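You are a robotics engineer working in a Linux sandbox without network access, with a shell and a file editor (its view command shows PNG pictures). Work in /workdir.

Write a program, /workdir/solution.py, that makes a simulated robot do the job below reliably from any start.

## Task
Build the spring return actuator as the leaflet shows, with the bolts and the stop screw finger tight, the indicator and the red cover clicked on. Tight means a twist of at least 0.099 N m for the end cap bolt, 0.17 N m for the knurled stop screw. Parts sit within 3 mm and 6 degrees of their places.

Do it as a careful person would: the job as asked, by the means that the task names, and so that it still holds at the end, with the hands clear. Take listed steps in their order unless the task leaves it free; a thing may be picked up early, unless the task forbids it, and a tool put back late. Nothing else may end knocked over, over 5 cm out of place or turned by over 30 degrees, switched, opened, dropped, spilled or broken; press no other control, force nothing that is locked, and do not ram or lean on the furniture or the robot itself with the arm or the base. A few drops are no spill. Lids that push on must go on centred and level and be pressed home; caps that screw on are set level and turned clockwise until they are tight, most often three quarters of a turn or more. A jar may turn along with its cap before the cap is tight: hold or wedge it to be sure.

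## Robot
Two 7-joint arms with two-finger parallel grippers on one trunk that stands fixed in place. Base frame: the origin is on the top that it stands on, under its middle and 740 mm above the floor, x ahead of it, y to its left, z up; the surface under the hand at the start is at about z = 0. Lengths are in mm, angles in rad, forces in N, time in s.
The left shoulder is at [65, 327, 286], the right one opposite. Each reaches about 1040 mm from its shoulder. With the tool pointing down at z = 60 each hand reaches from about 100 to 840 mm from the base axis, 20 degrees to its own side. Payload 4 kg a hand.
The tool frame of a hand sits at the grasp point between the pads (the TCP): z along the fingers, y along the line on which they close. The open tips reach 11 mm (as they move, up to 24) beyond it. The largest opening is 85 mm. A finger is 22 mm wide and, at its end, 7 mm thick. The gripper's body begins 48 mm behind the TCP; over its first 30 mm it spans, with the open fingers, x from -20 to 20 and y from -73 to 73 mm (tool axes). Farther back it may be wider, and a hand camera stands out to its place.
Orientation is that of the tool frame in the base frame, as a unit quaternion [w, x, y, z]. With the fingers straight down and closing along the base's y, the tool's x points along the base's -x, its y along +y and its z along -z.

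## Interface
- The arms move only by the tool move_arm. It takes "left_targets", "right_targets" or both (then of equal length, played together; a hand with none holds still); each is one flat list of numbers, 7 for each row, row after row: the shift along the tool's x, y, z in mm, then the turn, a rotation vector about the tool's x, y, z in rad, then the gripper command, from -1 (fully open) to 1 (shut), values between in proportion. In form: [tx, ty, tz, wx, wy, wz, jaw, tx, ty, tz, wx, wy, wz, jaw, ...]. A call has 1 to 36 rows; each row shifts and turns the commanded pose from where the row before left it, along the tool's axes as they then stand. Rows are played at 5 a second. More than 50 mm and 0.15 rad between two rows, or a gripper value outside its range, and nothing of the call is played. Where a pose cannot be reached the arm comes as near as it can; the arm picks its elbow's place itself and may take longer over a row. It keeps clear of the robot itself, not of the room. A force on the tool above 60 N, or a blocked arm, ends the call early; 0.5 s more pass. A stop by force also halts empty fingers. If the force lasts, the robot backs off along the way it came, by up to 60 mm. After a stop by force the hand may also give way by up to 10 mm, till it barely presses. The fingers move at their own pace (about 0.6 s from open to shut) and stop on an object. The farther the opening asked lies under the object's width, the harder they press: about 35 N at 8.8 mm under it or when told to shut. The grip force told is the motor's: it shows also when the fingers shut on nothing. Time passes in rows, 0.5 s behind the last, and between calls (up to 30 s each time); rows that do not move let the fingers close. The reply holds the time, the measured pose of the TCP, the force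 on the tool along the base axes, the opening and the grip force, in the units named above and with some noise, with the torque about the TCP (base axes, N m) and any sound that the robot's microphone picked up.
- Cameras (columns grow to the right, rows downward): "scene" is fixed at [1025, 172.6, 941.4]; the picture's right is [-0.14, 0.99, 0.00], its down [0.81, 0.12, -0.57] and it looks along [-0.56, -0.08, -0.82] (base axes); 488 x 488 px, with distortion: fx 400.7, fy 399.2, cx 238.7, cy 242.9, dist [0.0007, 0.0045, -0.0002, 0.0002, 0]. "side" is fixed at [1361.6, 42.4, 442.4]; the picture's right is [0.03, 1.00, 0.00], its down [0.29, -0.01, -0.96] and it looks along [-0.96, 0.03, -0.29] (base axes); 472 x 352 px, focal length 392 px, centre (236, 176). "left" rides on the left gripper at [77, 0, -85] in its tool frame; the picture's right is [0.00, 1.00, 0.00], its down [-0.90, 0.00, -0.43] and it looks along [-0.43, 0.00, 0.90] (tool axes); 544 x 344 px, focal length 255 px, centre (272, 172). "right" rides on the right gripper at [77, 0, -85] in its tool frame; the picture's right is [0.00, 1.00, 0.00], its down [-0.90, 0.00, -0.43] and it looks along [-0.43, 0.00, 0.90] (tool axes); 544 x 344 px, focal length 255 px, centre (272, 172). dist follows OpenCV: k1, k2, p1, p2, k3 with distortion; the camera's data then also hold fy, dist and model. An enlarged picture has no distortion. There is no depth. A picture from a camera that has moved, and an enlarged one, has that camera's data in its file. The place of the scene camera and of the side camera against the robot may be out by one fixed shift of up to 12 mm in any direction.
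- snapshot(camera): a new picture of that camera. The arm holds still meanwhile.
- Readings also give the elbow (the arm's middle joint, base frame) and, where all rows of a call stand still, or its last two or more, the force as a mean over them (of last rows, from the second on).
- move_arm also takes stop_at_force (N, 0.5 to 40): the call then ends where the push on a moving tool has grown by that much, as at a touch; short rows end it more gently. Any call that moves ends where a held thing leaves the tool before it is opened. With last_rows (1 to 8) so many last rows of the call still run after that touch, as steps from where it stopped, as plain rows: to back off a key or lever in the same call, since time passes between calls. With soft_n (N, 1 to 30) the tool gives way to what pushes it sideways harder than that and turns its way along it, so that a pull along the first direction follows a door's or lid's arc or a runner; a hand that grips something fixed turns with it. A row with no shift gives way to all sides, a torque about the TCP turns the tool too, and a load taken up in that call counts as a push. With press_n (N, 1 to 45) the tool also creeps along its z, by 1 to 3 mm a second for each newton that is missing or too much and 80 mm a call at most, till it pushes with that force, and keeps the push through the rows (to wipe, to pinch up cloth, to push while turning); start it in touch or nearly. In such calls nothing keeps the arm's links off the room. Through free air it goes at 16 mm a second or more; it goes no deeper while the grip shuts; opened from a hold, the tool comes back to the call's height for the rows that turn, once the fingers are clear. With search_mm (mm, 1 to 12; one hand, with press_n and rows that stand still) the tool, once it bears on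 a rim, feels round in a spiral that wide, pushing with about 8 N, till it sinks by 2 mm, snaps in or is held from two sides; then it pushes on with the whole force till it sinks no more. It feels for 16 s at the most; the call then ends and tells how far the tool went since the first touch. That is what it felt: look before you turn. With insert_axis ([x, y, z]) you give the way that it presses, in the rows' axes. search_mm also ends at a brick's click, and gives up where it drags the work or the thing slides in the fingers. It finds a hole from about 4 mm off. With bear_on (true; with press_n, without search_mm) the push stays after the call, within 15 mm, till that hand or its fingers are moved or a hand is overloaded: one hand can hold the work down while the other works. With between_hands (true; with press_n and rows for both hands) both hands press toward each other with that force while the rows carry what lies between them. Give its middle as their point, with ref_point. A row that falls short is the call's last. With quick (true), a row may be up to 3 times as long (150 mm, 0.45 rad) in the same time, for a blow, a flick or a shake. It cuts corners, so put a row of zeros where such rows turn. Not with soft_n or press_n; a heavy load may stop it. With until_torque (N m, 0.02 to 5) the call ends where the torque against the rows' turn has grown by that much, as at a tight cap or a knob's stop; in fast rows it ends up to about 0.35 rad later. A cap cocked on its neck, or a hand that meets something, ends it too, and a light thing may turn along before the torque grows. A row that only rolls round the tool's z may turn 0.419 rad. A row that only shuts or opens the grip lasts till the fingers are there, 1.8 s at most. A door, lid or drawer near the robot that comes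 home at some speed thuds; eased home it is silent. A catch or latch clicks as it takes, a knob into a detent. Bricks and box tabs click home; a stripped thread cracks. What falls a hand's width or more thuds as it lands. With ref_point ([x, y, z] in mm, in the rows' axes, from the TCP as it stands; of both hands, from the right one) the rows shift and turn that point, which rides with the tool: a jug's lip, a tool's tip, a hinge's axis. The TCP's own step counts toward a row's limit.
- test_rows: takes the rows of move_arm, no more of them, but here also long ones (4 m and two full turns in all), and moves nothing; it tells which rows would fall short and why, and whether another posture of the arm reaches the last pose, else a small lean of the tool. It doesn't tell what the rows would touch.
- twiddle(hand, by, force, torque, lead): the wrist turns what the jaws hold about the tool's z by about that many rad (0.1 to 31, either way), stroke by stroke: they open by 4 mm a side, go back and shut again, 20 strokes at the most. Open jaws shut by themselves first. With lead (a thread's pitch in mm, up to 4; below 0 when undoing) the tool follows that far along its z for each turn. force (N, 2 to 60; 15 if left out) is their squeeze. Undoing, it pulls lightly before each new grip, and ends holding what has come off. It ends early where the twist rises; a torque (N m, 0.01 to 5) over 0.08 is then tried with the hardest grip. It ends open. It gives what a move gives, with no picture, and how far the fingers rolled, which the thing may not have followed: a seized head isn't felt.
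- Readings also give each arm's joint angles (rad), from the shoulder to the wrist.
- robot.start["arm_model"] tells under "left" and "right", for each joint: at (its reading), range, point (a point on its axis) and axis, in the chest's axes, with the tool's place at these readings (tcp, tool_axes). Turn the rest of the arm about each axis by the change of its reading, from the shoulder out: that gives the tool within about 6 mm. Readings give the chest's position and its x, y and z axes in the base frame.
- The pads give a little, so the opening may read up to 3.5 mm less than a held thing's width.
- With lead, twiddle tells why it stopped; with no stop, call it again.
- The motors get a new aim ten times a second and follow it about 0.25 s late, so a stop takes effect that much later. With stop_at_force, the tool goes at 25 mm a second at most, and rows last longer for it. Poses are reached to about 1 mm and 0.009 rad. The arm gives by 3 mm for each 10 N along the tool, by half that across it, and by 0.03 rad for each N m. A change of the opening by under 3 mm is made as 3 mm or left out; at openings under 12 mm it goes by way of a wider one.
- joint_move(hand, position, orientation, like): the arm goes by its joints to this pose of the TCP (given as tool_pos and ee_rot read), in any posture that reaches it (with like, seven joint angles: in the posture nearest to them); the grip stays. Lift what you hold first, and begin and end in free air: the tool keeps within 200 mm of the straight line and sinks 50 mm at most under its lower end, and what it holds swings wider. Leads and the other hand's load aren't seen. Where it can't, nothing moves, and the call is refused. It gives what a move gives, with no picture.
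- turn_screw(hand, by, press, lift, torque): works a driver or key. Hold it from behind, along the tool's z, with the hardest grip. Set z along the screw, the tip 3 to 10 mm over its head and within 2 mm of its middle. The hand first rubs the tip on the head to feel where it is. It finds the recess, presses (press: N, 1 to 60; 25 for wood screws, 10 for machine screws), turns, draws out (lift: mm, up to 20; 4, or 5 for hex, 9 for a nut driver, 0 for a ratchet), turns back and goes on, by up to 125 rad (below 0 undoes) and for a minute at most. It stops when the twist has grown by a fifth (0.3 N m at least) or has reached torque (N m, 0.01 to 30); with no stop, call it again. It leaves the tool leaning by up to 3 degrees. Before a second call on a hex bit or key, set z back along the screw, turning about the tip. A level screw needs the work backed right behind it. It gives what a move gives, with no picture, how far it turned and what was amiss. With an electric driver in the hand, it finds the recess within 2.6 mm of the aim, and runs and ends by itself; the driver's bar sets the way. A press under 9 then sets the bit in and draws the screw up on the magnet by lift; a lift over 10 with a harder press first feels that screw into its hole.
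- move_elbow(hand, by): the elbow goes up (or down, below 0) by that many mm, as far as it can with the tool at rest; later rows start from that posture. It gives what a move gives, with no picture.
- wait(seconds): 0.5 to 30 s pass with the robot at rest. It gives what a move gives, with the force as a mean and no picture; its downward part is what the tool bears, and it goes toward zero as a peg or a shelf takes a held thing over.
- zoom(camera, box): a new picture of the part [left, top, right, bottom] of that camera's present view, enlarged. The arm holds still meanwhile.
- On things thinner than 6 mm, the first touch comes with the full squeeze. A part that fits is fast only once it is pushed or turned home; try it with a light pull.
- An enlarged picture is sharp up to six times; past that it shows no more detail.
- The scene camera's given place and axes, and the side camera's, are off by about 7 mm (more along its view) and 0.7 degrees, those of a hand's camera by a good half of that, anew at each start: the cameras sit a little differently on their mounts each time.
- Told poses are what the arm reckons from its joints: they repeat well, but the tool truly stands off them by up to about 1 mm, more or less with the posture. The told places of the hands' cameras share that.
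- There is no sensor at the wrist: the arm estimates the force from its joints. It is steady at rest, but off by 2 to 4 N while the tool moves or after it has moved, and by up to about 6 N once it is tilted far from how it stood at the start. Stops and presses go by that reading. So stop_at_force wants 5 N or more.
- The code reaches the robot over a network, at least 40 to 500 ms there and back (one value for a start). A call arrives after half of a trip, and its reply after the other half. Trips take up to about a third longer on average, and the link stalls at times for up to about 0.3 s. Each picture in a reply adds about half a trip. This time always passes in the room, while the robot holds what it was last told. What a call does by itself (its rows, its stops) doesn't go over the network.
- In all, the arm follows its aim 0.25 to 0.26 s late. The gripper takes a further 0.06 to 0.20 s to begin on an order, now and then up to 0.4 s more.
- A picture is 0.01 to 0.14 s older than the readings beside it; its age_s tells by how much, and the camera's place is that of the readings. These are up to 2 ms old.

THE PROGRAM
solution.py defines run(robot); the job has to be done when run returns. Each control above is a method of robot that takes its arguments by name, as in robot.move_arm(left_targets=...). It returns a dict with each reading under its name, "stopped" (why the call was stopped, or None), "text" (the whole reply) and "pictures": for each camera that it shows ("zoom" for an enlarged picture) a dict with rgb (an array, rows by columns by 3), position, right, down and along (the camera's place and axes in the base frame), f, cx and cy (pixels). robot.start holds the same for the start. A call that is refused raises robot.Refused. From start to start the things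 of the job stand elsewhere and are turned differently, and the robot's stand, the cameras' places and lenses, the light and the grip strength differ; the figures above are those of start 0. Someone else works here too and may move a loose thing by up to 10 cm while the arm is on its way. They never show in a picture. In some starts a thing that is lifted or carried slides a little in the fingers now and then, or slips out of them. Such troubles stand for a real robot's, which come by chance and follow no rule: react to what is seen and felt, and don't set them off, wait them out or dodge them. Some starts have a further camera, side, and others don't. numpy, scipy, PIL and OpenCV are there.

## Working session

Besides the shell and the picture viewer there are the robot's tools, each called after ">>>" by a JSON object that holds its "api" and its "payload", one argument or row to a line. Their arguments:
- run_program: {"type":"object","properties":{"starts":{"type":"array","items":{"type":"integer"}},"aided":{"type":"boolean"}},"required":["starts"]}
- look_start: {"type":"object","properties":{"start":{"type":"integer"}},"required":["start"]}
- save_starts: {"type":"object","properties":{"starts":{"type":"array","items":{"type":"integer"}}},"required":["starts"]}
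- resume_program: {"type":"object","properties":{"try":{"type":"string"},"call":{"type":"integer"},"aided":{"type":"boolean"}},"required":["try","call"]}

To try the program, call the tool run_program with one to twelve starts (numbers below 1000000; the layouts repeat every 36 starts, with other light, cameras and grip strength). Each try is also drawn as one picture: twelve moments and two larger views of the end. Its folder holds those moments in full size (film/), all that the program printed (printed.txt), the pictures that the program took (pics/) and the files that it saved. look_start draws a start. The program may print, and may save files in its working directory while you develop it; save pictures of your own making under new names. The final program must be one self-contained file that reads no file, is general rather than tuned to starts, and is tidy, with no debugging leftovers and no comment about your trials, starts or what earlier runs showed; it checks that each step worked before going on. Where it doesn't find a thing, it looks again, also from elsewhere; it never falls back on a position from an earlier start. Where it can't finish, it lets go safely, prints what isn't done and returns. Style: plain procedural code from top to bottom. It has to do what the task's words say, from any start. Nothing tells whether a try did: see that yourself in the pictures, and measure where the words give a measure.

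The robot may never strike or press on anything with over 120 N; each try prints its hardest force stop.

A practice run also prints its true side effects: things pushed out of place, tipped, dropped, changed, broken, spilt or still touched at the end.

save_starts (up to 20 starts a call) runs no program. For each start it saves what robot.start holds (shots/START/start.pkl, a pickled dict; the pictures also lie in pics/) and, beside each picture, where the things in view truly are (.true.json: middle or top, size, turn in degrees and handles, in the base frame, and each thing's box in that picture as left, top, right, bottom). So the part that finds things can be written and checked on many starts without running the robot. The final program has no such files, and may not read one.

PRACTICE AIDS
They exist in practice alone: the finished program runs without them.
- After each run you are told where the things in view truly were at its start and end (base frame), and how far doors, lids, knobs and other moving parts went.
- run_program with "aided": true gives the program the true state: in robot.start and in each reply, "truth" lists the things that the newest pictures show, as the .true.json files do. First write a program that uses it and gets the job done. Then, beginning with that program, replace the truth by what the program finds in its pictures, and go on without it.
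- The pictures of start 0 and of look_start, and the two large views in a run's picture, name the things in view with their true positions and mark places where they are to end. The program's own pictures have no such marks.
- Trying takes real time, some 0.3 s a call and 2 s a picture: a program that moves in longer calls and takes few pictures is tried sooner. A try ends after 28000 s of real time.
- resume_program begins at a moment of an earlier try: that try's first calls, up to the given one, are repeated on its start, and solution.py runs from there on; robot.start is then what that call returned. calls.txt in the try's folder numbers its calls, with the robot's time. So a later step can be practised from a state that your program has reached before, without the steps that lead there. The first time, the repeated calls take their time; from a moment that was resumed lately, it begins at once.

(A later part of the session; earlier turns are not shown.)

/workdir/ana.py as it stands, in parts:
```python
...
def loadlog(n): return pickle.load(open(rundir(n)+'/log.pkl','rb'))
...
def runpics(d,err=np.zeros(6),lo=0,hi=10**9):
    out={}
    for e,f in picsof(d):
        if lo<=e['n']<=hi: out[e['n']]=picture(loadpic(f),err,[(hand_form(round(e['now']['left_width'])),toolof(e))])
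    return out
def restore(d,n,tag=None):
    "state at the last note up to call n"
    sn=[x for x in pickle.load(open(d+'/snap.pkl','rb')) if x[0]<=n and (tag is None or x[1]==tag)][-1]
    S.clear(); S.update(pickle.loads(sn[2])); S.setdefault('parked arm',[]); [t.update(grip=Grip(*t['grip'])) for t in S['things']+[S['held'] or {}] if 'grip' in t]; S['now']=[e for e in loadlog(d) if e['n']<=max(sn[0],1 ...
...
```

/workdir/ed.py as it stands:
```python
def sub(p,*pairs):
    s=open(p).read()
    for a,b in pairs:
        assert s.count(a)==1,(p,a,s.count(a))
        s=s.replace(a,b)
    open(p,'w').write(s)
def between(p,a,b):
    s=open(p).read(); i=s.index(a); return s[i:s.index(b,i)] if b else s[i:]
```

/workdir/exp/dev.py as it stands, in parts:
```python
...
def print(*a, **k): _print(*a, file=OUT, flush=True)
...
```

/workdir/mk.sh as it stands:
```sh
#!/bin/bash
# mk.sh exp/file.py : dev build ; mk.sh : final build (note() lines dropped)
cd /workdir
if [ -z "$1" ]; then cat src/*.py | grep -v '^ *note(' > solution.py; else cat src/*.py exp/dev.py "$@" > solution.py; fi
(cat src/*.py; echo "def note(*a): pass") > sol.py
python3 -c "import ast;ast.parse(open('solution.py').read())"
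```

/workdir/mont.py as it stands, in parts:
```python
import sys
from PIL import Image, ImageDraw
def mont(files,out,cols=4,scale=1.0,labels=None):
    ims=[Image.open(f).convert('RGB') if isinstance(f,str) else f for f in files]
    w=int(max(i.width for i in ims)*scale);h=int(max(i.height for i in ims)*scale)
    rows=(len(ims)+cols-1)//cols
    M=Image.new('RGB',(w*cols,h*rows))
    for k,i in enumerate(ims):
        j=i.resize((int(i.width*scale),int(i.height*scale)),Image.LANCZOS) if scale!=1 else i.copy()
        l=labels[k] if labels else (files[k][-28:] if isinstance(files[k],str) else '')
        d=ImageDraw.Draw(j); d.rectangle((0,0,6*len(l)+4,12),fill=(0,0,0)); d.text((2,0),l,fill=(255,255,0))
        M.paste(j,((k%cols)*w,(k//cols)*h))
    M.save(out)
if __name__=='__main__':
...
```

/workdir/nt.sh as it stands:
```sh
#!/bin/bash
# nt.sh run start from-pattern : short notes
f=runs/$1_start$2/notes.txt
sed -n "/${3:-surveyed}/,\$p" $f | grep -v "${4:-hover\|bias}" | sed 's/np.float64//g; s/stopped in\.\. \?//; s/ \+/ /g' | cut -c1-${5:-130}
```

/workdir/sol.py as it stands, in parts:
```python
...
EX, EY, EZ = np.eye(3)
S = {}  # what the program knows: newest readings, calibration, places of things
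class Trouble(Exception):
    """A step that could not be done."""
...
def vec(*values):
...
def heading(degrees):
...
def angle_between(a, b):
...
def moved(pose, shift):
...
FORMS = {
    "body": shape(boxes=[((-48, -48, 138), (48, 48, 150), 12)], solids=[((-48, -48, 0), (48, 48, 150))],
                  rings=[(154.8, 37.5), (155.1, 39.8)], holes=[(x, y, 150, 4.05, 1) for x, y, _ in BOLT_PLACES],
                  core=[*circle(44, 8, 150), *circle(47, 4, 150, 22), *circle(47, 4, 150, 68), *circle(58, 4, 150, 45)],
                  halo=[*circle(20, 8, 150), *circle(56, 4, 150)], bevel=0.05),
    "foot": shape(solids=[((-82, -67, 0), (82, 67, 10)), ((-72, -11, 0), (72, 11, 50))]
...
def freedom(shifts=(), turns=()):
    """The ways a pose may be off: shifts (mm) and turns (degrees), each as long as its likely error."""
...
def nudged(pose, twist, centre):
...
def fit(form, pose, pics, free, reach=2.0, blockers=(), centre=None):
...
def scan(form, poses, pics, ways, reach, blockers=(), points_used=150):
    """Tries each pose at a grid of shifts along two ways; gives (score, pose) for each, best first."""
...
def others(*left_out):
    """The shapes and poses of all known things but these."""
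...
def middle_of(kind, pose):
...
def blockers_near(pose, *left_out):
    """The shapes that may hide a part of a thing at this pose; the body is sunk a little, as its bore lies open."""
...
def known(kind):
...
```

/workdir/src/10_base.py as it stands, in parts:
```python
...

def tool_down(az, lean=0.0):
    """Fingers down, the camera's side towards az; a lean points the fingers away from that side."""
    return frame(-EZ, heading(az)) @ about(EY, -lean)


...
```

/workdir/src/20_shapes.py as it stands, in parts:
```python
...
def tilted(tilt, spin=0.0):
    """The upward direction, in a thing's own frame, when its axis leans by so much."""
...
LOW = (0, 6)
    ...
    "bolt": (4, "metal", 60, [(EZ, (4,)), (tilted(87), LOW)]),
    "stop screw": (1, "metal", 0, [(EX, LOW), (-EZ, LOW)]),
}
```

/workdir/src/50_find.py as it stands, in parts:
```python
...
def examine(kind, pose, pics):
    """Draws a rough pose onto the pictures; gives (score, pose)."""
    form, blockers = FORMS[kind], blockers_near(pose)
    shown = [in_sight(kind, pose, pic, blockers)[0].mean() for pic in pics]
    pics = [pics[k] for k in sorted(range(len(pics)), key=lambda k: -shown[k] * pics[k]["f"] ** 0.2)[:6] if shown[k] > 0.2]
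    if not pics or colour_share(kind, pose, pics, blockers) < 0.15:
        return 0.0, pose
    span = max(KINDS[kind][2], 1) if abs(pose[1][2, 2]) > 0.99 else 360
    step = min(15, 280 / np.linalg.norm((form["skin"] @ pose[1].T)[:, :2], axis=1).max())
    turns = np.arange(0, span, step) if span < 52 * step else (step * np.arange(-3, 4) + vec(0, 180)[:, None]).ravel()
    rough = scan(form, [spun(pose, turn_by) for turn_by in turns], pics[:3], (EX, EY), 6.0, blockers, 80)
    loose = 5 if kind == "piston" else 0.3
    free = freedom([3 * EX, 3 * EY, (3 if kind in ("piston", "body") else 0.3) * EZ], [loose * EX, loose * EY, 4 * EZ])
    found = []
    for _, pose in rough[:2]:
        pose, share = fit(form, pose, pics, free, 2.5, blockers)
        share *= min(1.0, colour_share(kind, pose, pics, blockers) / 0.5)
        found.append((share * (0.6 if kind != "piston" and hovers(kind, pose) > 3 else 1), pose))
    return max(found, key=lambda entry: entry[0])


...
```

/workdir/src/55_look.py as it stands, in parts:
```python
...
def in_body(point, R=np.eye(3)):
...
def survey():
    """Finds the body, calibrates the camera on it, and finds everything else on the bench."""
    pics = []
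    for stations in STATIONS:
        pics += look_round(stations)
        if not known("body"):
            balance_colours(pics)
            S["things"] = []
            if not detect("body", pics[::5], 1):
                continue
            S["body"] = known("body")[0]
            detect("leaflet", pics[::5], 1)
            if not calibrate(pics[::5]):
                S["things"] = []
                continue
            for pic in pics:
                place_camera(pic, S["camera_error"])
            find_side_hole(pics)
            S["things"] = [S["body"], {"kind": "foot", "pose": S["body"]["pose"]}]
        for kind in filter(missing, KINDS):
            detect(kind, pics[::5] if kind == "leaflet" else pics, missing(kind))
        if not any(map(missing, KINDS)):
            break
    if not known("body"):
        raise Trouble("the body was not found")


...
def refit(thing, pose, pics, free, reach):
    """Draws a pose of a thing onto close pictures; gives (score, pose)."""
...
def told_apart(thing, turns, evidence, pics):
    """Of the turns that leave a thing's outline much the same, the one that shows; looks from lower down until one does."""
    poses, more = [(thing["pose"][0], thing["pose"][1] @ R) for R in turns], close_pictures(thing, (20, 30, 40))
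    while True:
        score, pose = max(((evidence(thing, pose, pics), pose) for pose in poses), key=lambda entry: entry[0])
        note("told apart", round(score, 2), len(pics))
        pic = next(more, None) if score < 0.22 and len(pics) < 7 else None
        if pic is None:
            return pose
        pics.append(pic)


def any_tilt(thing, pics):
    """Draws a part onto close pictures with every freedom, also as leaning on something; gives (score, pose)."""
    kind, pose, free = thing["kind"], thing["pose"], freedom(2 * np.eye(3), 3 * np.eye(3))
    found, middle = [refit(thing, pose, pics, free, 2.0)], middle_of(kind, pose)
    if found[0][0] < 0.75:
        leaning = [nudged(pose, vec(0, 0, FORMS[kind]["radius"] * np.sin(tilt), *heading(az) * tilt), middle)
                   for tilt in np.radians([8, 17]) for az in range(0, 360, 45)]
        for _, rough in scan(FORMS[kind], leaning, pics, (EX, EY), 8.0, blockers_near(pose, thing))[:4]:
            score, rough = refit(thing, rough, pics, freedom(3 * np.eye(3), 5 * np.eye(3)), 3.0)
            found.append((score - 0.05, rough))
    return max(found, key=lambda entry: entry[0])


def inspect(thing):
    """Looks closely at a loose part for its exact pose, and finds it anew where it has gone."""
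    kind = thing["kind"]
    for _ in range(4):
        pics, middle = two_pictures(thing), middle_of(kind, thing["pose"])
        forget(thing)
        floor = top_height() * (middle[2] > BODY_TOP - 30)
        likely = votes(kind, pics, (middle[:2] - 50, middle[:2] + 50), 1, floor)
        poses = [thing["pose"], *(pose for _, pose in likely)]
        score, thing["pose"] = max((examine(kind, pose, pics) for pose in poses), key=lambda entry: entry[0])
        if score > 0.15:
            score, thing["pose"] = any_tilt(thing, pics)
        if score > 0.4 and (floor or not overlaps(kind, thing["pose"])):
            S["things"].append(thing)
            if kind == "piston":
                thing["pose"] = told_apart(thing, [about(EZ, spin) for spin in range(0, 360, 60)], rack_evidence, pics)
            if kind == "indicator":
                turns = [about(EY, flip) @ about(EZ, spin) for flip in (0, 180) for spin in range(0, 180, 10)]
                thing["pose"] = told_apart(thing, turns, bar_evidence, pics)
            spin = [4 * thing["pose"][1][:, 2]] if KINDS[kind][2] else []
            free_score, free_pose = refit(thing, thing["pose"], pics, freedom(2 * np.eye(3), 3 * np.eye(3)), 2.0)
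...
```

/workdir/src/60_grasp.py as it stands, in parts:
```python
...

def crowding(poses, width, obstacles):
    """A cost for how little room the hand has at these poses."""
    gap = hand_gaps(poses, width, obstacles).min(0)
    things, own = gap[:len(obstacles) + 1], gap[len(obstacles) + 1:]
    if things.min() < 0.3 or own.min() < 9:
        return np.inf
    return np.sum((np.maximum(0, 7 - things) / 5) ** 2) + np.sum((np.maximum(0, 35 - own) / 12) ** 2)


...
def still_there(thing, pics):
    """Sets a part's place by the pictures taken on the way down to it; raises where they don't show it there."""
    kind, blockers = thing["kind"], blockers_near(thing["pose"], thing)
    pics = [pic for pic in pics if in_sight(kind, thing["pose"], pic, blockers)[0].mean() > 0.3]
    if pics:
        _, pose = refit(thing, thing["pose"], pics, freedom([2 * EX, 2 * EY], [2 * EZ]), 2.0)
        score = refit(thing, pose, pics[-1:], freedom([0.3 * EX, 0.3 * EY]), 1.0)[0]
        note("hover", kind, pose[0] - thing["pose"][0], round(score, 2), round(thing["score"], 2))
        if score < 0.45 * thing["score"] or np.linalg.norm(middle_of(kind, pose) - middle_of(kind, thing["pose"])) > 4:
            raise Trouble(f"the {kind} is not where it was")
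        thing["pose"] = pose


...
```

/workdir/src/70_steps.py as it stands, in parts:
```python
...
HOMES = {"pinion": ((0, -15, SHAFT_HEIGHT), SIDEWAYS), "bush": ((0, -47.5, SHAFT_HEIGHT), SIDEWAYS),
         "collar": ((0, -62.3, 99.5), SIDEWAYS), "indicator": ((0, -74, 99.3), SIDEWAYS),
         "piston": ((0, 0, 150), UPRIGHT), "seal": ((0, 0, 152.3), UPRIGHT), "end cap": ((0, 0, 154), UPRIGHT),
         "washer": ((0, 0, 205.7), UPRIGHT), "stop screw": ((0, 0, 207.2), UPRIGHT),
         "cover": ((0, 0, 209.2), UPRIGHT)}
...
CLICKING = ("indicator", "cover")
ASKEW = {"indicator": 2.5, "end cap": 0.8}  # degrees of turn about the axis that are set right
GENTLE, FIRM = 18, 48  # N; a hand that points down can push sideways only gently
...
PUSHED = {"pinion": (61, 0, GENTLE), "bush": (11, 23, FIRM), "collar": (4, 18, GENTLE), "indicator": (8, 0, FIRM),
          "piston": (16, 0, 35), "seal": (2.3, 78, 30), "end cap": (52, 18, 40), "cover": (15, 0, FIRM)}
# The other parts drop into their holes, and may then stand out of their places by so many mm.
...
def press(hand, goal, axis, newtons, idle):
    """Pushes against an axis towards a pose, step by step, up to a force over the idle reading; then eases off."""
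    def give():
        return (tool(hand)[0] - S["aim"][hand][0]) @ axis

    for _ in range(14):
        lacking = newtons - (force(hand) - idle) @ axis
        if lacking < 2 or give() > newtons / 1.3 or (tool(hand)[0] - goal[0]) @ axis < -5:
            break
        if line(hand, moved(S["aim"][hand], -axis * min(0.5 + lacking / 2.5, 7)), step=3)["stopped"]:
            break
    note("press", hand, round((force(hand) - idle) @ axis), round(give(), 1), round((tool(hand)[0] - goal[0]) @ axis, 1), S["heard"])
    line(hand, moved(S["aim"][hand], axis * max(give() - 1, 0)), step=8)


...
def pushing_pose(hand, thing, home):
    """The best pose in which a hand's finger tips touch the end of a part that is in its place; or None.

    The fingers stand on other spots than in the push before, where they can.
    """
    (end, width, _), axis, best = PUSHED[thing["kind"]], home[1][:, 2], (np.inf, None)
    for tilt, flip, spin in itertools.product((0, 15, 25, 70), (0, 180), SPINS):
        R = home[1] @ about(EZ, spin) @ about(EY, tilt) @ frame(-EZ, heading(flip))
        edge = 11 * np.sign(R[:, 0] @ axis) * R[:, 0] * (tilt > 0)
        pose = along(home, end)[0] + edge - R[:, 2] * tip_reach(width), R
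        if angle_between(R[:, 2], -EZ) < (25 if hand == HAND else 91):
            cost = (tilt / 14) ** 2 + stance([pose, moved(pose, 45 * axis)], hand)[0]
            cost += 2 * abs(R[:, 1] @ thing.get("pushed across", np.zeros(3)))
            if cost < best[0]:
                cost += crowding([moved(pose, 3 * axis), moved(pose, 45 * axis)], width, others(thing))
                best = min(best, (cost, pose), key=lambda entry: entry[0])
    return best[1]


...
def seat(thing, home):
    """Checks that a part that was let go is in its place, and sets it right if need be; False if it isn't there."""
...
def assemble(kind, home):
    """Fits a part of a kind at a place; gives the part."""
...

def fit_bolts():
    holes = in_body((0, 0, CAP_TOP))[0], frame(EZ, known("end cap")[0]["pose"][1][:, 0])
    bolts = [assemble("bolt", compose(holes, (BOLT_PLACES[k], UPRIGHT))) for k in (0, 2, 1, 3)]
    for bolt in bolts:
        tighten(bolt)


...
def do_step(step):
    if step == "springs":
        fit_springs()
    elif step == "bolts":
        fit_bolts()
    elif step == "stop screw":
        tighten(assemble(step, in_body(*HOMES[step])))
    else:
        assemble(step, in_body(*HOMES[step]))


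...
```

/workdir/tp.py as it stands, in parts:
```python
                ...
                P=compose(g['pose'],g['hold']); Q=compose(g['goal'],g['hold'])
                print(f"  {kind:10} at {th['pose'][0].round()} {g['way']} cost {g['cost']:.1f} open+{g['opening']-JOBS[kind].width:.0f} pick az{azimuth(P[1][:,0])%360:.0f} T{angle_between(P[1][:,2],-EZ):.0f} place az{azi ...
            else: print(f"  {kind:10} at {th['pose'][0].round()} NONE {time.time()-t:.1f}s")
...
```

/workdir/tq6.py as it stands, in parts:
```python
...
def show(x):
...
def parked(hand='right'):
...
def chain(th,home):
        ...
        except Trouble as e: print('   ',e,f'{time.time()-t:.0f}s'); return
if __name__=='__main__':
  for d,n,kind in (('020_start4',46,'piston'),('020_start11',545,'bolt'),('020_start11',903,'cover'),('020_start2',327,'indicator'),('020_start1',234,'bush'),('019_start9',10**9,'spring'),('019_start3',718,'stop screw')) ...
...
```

```bash
cd /workdir; ./nt.sh 022 9 "inspected indicator" "xxx" 140 | sed '/inspected piston/,$d'; echo; ./nt.sh 022 9 "inspected stop" "xxx" 140 | sed '/twiddled/,$d'; echo; ./nt.sh 022 2 "surveyed" "xxx" 140 | grep -B4 -A3 "Trying"
```

```text
[254 t=424] inspected indicator B[ 324.04 -135.53 24.68] T90.0 z@-91 x@-0.7 0.49 0.52
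[254 t=424] grasp indicator ((90, 5, -7, 180, 90, 37.4), (0.3), 51.4)
[258 t=431] hover indicator [0.25 0.12 0. ] 0.52 0.49
[260 t=433] hover indicator [-0.8 -0.37 0. ] 0.65 0.49
[263 t=436] bias indicator [0.01 0.61 0.42] [-0.89 -0. 0.58] 37.60
[267 t=442] slide indicator [ 0.01 -0.07 0.07] [-0.28 0.01 0.37] 0.85 0.88
[269 t=444] guarded indicator 1.30 None
 !! [271] move_arm ['heard: snap'] None
[271 t=446] press left 17 9.10 -0.60 heard: snap
[280 t=457] measured indicator [0. 0.48 0.95] [-0.74 -0.16 3.41] 0.82
[283 t=462] hover indicator [-0.42 0.35 0. ] 0.82 0.82
[285 t=463] hover indicator [ 0.06 -0.09 0. ] 0.82 0.82
[296 t=478] measured indicator [0. 0.46 0.99] [-0.77 0.16 -2.96] 0.76
[299 t=484] hover indicator [-0.42 0.19 0. ] 0.83 0.76
[301 t=485] hover indicator [0.11 0.02 0. ] 0.31 0.76
Trying again: the indicator is not where it was.
[308 t=493] measured indicator [-0.65 -0.11 0.2 ] [-0.69 0.07 -1.49] 0.72
[320 t=518] press right 47 34.20 -0.30 heard: snap
[321 t=519] pushed indicator 0.30 B[ -1.13 -108.26 95.1 ] T104.5 z@94 x@-134.0
[329 t=537] measured indicator [-0.62 -0.09 0.01] [-0.64 0.13 -1.47] 0.70
[333 t=543] told apart 0.13 2
[336 t=550] told apart 0.13 3
[339 t=553] told apart 0.32 4

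[837 t=1330] inspected stop screw B[111.38 -17.56 10.37] T90.0 z@110 x@20.0 0.57 0.57
[837 t=1330] grasp stop screw ((80, 2.5, -5, 0, 15, 21.6), (13.1), 35.6)
[841 t=1341] hover stop screw [0.02 0.7 0. ] 0.52 0.57
[843 t=1342] hover stop screw [-0.1 -0.15 0. ] 0.62 0.57
[846 t=1346] bias stop screw [0.43 0.11 0.03] [-0.28 1.06 0. ] 21.60
 !! [847] move_arm [] stopped in row 5 (left hand): the held thing left the tool; the commanded pose is now the measured one
Trying again: a move was cut short (stopped in row 5 (left hand): the held thing left the tool; the commanded pose is now the measured one).
[855 t=1358] inspected stop screw B[109.36 -22.07 11.11] T90.0 z@116 x@-153.8 0.40 0.41
[855 t=1358] grasp stop screw None
[855 t=1358] set up stop screw (110, 2.5, -25, 0, 0, 9.4) B[ 77.75 -127. 10.8 ] T90.0 z@165 x@159.8 1.31
[859 t=1374] hover stop screw [ 0.13 -0.38 0. ] 0.54 0.40
[861 t=1375] hover stop screw [0.11 0.26 0. ] 0.49 0.40
Trying again: the fingers did not close on the stop screw.
[873 t=1389] inspected stop screw B[125.49 -15.44 12.31] T82.4 z@91 x@-52.4 0.51 0.50
[873 t=1389] grasp stop screw ((80, 5, 0, 0, 15, 21.6), (7.3), 35.6)
[877 t=1402] hover stop screw [-0.44 1.07 0. ] 0.40 0.51
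[879 t=1403] hover stop screw [ 0.04 -0.06 0. ] 0.42 0.51
[882 t=1406] bias stop screw [-0.63 -0.17 -0.02] [-0.1 0.37 -0. ] 21.60
[887 t=1417] slide stop screw [-0.22 -0.06 -0.69] [-0.15 0.56 0. ] 0.55 0.40
[889 t=1420] guarded stop screw 19.50 the force on the tool changed 
[890 t=1429] searched -0.10 it sank and bears again, or is
[899 t=1441] measured stop screw [0.28 0.23 8.93] [-0.34 -0.22 -0. ] 0.66
[902 t=1446] hover stop screw [-0.47 0.02 0. ] 0.58 0.66
[904 t=1448] hover stop screw [ 0.31 -0.14 0. ] 0.59 0.66

[277 t=458] measured piston [-0.45 0.09 -0.61] [ 0.07 -0.01 0.05] 0.81
[281 t=464] inspected spring B[-84.42 153.86 17.3 ] T0.0 z@-73 x@-45.5 0.94 0.94
[281 t=464] grasp spring ((20, 0, 2, 180, 270, 15.6), (2.8), 29.6)
[285 t=478] hover spring [ 0.29 -0.18 0. ] 0.00 0.94
Trying again: the spring is not where it was.
[291 t=491] inspected spring B[-84.35 153.77 17.47] T0.0 z@-148 x@-0.0 0.91 0.91
[291 t=491] grasp spring ((20, 0, 2, 180, 300, 15.6), (3.8), 29.6)
[296 t=506] hover spring [ 0.18 -0.12 0. ] 0.00 0.91
Trying again: the spring is not where it was.
[303 t=521] inspected spring B[-84.12 153.72 17.81] T0.0 z@96 x@-0.0 0.94 0.95
[303 t=521] grasp spring ((20, 5, 8, 0, 270, 15.6), (3.7), 29.6)
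[307 t=530] hover spring [-0.26 -0.54 0. ] 0.96 0.94
```

```bash
cd /workdir; python3 - <<'EOF'
from ana import *
import re
for s in (1,2,4,5,7,9,10,13):
    d=f'/workdir/runs/022_start{s}'; L={e['n']:e for e in loadlog(d)}
    for l in open(d+'/notes.txt'):
        m=re.match(r'\[(\d+) .*measured indicator (.*)',l)
        if m:
            t=L[int(m[1])]['truth']; t=t.get('things',[]) if isinstance(t,dict) else t
            print(s,m[1],re.sub(' +',' ',m[2]),[{k:v for k,v in x.items() if k in('tilt','yaw')} for x in t if 'indicator' in x['name']])
    t=[e for e in L.values() if e['truth']][-1]['truth']; t=t.get('things',[]) if isinstance(t,dict) else t
    print('   end',[(x['name'][-9:],x['tilt']) for x in t if x['tilt']>1])
print([x for x in t if 'indicator' in x['name']])
EOF
python3 vw.py 022 2 3 0.7 278-309
```

```text
1 229 [-0.04 0.13 0.77] [-0.95 0.13 1.02] 0.80 [{'yaw': 45.0, 'tilt': 90}]
1 249 [0.32 0.28 0.55] [-0.6 -0.03 0.97] 0.85 [{'yaw': 45.0, 'tilt': 90}]
   end [('or pinion', 90), ('nion bush', 90), ('st collar', 90), ('cator cap', 90)]
2 208 [ 0.39 -0.04 0.73] [-0.7 -0.03 0.27] 0.78 [{'yaw': 45.0, 'tilt': 90}]
2 229 [ 0.39 -0.43 0.51] [-0.59 -0.03 -0.12] 0.77 [{'yaw': 45.0, 'tilt': 90}]
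   end [('or pinion', 90), ('nion bush', 90), ('st collar', 90), ('cator cap', 90)]
4 209 [-0.31 0.34 0.61] [-0.66 -0.01 1.66] 0.84 [{'yaw': 45.0, 'tilt': 90}]
4 230 [-0.25 0.2 0.78] [-0.85 0.11 0.65] 0.79 [{'yaw': 45.0, 'tilt': 90}]
   end [('or pinion', 90), ('nion bush', 90), ('st collar', 90), ('cator cap', 90)]
5 206 [-0.25 -0.19 1.97] [-0.64 -0.11 0.2 ] 0.81 [{'yaw': 45.0, 'tilt': 90}]
5 227 [0.07 0.26 0.67] [-0.44 0.16 -0.2 ] 0.83 [{'yaw': 45.0, 'tilt': 90}]
   end [('or pinion', 90), ('nion bush', 90), ('st collar', 90), ('cator cap', 90)]
7 205 [0.02 1.56 1.04] [-0.24 0.19 -1.35] 0.85 [{'yaw': 45.0, 'tilt': 90}]
7 226 [-0.43 1.07 0.93] [-0.46 0.15 -1.25] 0.84 [{'yaw': 45.0, 'tilt': 90}]
   end [('or pinion', 90), ('nion bush', 90), ('st collar', 90), ('cator cap', 90)]
9 280 [0. 0.48 0.95] [-0.74 -0.16 3.41] 0.82 [{'yaw': 45.0, 'tilt': 90}]
9 296 [0. 0.46 0.99] [-0.77 0.16 -2.96] 0.76 [{'yaw': 45.0, 'tilt': 90}]
9 308 [-0.65 -0.11 0.2 ] [-0.69 0.07 -1.49] 0.72 [{'yaw': 45.0, 'tilt': 90}]
9 329 [-0.62 -0.09 0.01] [-0.64 0.13 -1.47] 0.70 [{'yaw': 45.0, 'tilt': 90}]
   end [('or pinion', 90), ('nion bush', 90), ('st collar', 90), ('rn spring', 180), ('cator cap', 90)]
10 206 [-0.38 0.01 1.67] [-0.41 -0.04 0.58] 0.79 [{'yaw': 45.0, 'tilt': 90}]
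10 227 [-0.51 0.16 0.22] [-0.32 0.04 0.67] 0.77 [{'yaw': 45.0, 'tilt': 90}]
   end [('or pinion', 90), ('nion bush', 90), ('st collar', 90), ('rn spring', 36), ('cator cap', 90)]
13 205 [-0.09 0.34 1.07] [-0.83 -0.22 2. ] 0.79 [{'yaw': 45.0, 'tilt': 90}]
13 225 [-0. 0.04 0.91] [-1.07 0.3 -0.78] 0.76 [{'yaw': 45.0, 'tilt': 90}]
   end [('or pinion', 90), ('nion bush', 90), ('st collar', 90), ('cator cap', 90)]
[{'name': 'indicator cap', 'centre': [417.0, 78.0, 99.0], 'size': [37.0, 37.0, 16.0], 'yaw': 45.0, 'tilt': 90, 'foot_top_z': [81.0, 118.0]}]
[279, 281, 285, 289, 291, 296, 301, 303, 307, 309]
```

View /workdir/v/a.png

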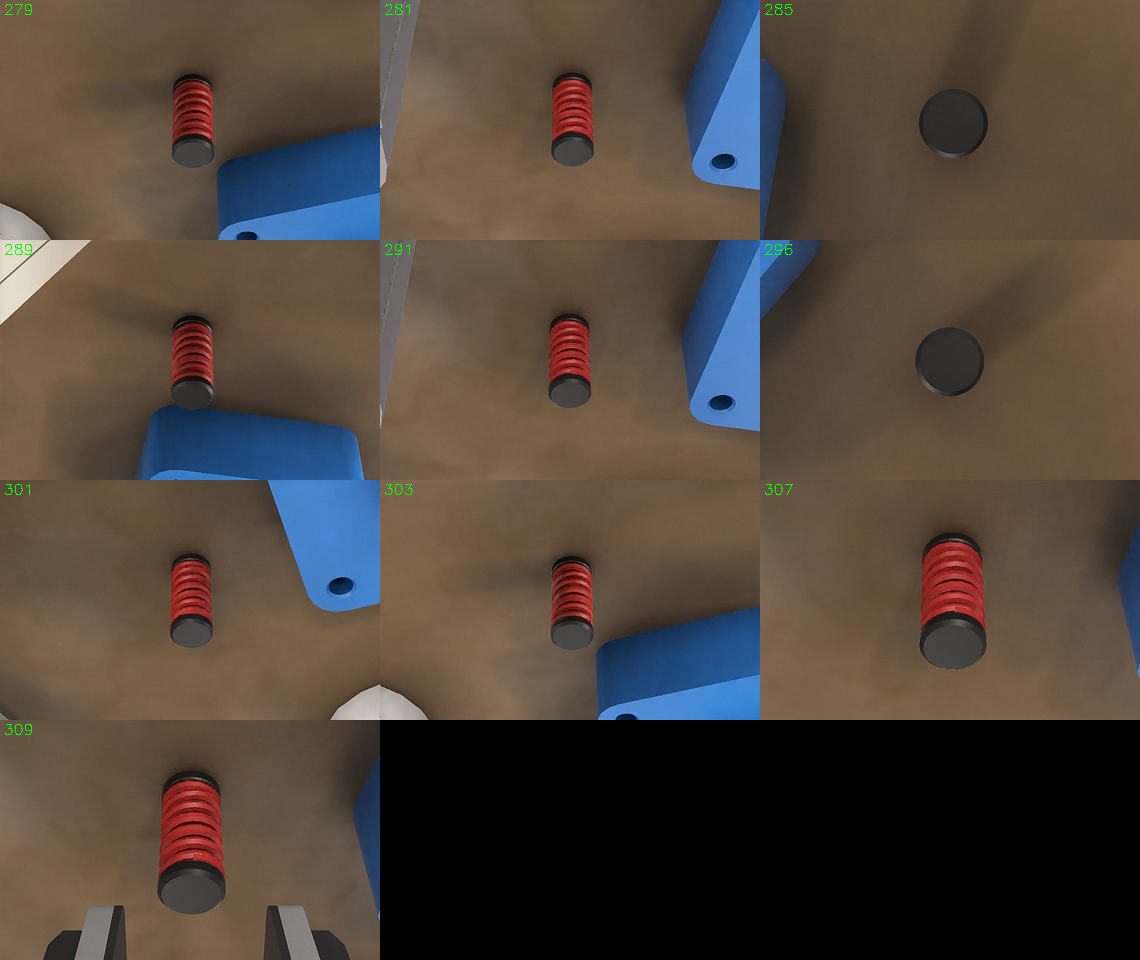

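```bash
cd /workdir; python3 lg.py 022 9 843 868 | cut -c1-150; python3 vw.py 022 9 4 0.55 835-873
```

```text
844 1344 move [112.4, -5.9, 30.6] L18 w 35.3 F [-1, 0, -1] st10 
845 1346 move [112.7, -5.9, 30.9] L18 w 21.6 F [0, 0, 0] 
847 1347 move [113.5, -5.9, 70.6] L18 w 0.0 F [0, 0, -2] the held thing left the tool; the comman
848 1348 move [118.7, 1.5, 99.9] L18 w 0.0 F [0, 0, -2] 
849 1350 move [118.7, 1.3, 199.6] L18 w 0.0 F [0, 0, -2] 
851 1354 move [126.1, -44.9, 83.6] L20 w 85.3 F [-1, 1, 0] 
854 1358 move [137.5, -24.8, 83.6] L20 w 85.3 F [-1, 1, -1] 
856 1370 move [137.5, -24.7, 83.7] L20 w 23.9 F [-1, 0, -1] 
857 1371 move [137.5, -24.6, 114.1] L20 w 23.9 F [-1, 1, -2] 
860 1375 move [122.4, -51.0, 54.3] L20 w 23.9 F [-1, 1, 0] 
862 1377 move [118.7, -43.1, 32.1] L20 w 23.9 F [-2, 2, 0] st10 
863 1378 move [120.1, -44.3, 33.9] L20 w 0.0 F [-1, 1, 5] 
864 1380 move [120.0, -44.3, 34.0] L20 w 22.9 F [-2, 2, 1] 
865 1381 move [123.1, -53.0, 60.8] L20 w 22.9 F [-1, 1, 0] 
866 1382 move [123.1, -52.1, 90.2] L20 w 22.9 F [-1, 1, 0] 
868 1384 move [124.2, -49.6, 79.9] L20 w 22.9 F [-1, 1, 0] 
[837, 841, 843, 846, 852, 855, 859, 861, 870, 873]
```

View /workdir/v/a.png

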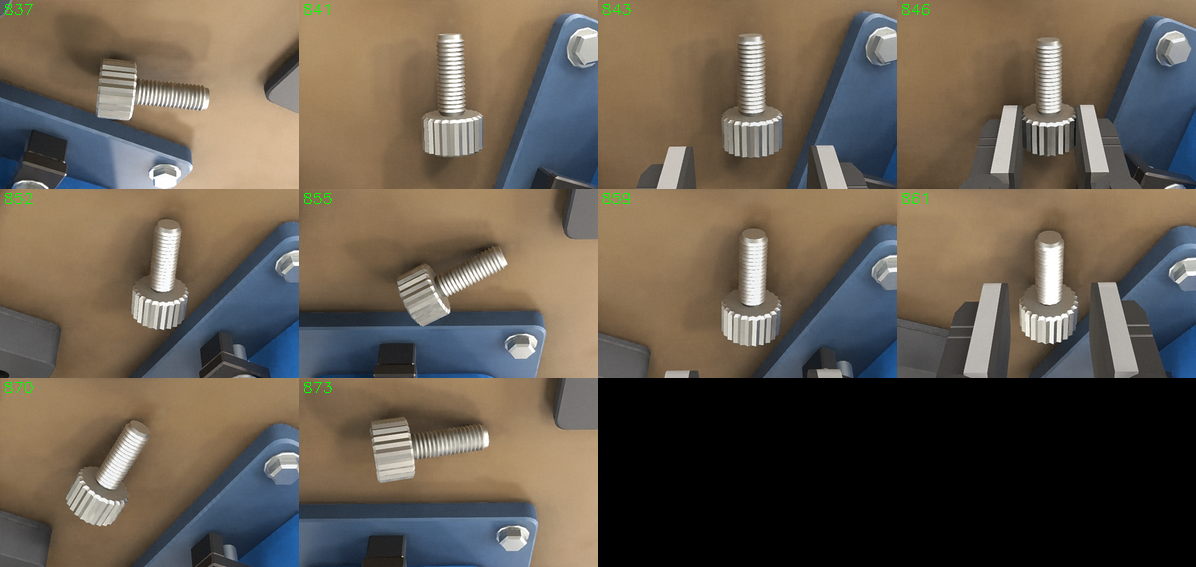

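```bash
cd /workdir; python3 - <<'EOF'
from ed import sub
sub('src/55_look.py',
('''def any_tilt(thing, pics):''','''def leaning(kind, pose, by):
    """A pose tipped by a rotation vector about the thing's middle, its lowest point kept as high as it was."""
    tipped = nudged(pose, vec(0, 0, 0, *by), middle_of(kind, pose))
    was, now = (place[2] + (FORMS[kind]["corners"] @ R[2]).min() for place, R in (pose, tipped))
    return moved(tipped, (was - now) * EZ)


def any_tilt(thing, pics):'''),
('''    found, middle = [refit(thing, pose, pics, free, 2.0)], middle_of(kind, pose)
''','''    found = [refit(thing, pose, pics, free, 2.0)]
'''),
('''        leaning = [nudged(pose, vec(0, 0, FORMS[kind]["radius"] * np.sin(tilt), *heading(az) * tilt), middle)
                   for tilt in np.radians([8, 17]) for az in range(0, 360, 45)]
        for _, rough in scan(FORMS[kind], leaning, pics, (EX, EY), 8.0, blockers_near(pose, thing))[:4]:
''','''        tipped = [leaning(kind, pose, heading(az) * np.radians(tilt))
                  for tilt, step in ((10, 45), (20, 30), (30, 20)) for az in range(0, 360, step)]
        for _, rough in scan(FORMS[kind], tipped, pics, (EX, EY), 10.0, blockers_near(pose, thing))[:4]:
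'''))
sub('src/60_grasp.py',
('''        score = refit(thing, pose, pics[-1:], freedom([0.3 * EX, 0.3 * EY]), 1.0)[0]
''','''        score = fit(FORMS[kind], pose, pics[-1:], freedom([0.3 * EX, 0.3 * EY]), 1.0, blockers)[1]
'''),
('''def crowding(poses, width, obstacles):
    """A cost for how little room the hand has at these poses."""''','''def crowding(poses, width, obstacles, ample=7):
    """A cost for how far the hand's room at these poses falls short of ample."""'''),
("np.maximum(0, 7 - things)","np.maximum(0, ample - things)"))
sub('src/70_steps.py',
('"seal": (2.3, 78, 30)','"seal": (2.3, 85, FIRM)'),
('ASKEW = {"indicator": 2.5,','ASKEW = {"indicator": 3.0,'),
('axis * max(give() - 1, 0)), step=8)','axis * max(give() - 1, 0)), step=3)'),
('moved(pose, 45 * axis)], width, others(thing))','moved(pose, 45 * axis)], width, others(thing), 14)'),
('''def fit_bolts():''','''def fit_seal():
    """Fits the seal, and sets right any spring that has been nudged on the way."""
    assemble("seal", in_body(*HOMES["seal"]))
    for spring in known("spring"):
        if not seat(spring, spring["home"]):
            spring["fitted"] = False
            assemble("spring", spring["home"])


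def fit_bolts():'''),
('''    elif step == "bolts":
''','''    elif step == "seal":
        fit_seal()
    elif step == "bolts":
'''))
EOF
./mk.sh /dev/null
cat > tq8.py <<'EOF'
from tq6 import *
def replay(d,n,kind,pics,pick=None,tag=None):
    restore('/workdir/runs/'+d,n,tag); parked()
    P=runpics('/workdir/runs/'+d,S['camera_error'],min(pics),max(pics)); P=[P[k] for k in pics]
    th=pick() if pick else [t for t in known(kind) if not t['fitted']][0]
    sol.two_pictures=lambda t:list(P); sol.close_pictures=lambda *a:iter(())
    sol.note=lambda *a:print('  ',*[show(x)+f' T{angle_between(x[1][:,2],EZ):.1f}' if isinstance(x,tuple) and len(x)==2 else x for x in a]) if a[0] else 0
    def nosearch(*a): raise Trouble('search')
    sol.search=nosearch
    t=time.time()
    try: inspect(th)
    except Trouble as e: print(e)
    print(f'{time.time()-t:.1f}s'); return th,P
if __name__=='__main__':
    replay('022_start9',837,'stop screw',[835,837][:0] or [837,841],tag='inspected')
    replay('022_start9',855,'stop screw',[852,855],tag='inspected')
    replay('022_start9',873,'stop screw',[870,873],tag='inspected')
    pick=lambda:min(known('spring'),key=lambda t:np.linalg.norm(t['pose'][0]-in_body((25,0,163))[0]))
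    for n,p in ((485,[483,485]),(503,[501,503])):
        th,P=replay('022_start10',n,'spring',p,pick)
    th['fitted']=False; chain(th,th['home'])
EOF
OMP_NUM_THREADS=1 python3 tq8.py
```

```text
   inspected stop screw B[112. -17.  11.] up[ 1. -0. -0.] z@110 T90.0 0.54 0.57
2.3s
   inspected stop screw B[108. -19.  10.] up[ 0.97 -0.06  0.23] z@115 T76.5 0.61 0.63
2.1s
   inspected stop screw B[125. -14.  11.] up[ 0.94 -0.27  0.23] z@89 T77.0 0.57 0.58
2.1s
   inspected spring B[ 18.  -4. 170.] up[0.22 0.47 0.85] z@-161 T31.4 0.61 0.61
1.2s
   not there spring B[ 19.   1. 169.] up[ 0. -0.  1.] z@110 T0.0 0.11775837845751622
search
0.5s
spring B[ 19.   1. 169.] up[ 0. -0.  1.] z@110
   direct (0, 0, 8, 0, 270, 15.6) 2.9 1s
```

```bash
cd /workdir; python3 - <<'EOF'
from ed import sub
sub('src/55_look.py',
('def any_tilt(thing, pics):','def any_tilt(thing, pose, pics):'),
('''    kind, pose, free = thing["kind"], thing["pose"], freedom(2 * np.eye(3), 3 * np.eye(3))
    found = [refit(thing, pose, pics, free, 2.0)]
''','''    kind, found = thing["kind"], [refit(thing, pose, pics, freedom(2 * np.eye(3), 3 * np.eye(3)), 2.0)]
'''),
('''        poses = [thing["pose"], *(pose for _, pose in likely)]
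        score, thing["pose"] = max((examine(kind, pose, pics) for pose in poses), key=lambda entry: entry[0])
        if score > 0.15:
            score, thing["pose"] = any_tilt(thing, pics)
''','''        rough = [examine(kind, pose, pics) for pose in (thing["pose"], *(pose for _, pose in likely))]
        least = max(0.05, 0.5 * max(score for score, _ in rough))
        score, thing["pose"] = best_of([any_tilt(thing, pose, pics) for score, pose in rough if score > least] or rough)
'''),
('''            found.append((score - 0.05, rough))
    return max(found, key=lambda entry: entry[0])''','''            found.append((score - 0.05, rough))
    return best_of(found)'''),
('''        score, pose = max(((evidence(thing, pose, pics), pose) for pose in poses), key=lambda entry: entry[0])''',
'''        score, pose = best_of((evidence(thing, pose, pics), pose) for pose in poses)'''))
sub('src/50_find.py',('''else 1), pose))
    return max(found, key=lambda entry: entry[0])''','''else 1), pose))
    return best_of(found)'''))
sub('src/10_base.py',('''def tool_down(az''','''def best_of(scored):
    """Of entries that begin with a score, the one with the highest."""
    return max(scored, key=lambda entry: entry[0])


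def tool_down(az'''))
sub('src/20_shapes.py',('''"stop screw": (1, "metal", 0, [(EX, LOW), (-EZ, LOW)]),''','''"stop screw": (1, "metal", 0, [(EX, LOW), (tilted(77), (0,)), (-EZ, LOW)]),'''))
EOF
./mk.sh /dev/null; OMP_NUM_THREADS=1 python3 tq8.py
```

```text
   inspected stop screw B[112. -17.  11.] up[ 1. -0. -0.] z@110 T90.0 0.54 0.57
3.8s
   inspected stop screw B[108. -19.  10.] up[ 0.97 -0.06  0.22] z@115 T77.0 0.58 0.63
4.2s
   inspected stop screw B[125. -14.  10.] up[ 0.97 -0.    0.22] z@89 T77.0 0.58 0.59
3.9s
   inspected spring B[ 20.  -3. 162.] up[-0.05  0.45  0.89] z@-157 T26.8 0.64 0.62
2.4s
   inspected spring B[ 18.  -3. 163.] up[-0.05  0.51  0.86] z@-161 T31.0 0.68 0.69
2.2s
spring B[ 18.  -3. 163.] up[-0.05  0.51  0.86] z@-161
    the spring can't be gripped where it lies 31s
```

```bash
cd /workdir
./mk.sh /dev/null
```

```text
(no output)
```

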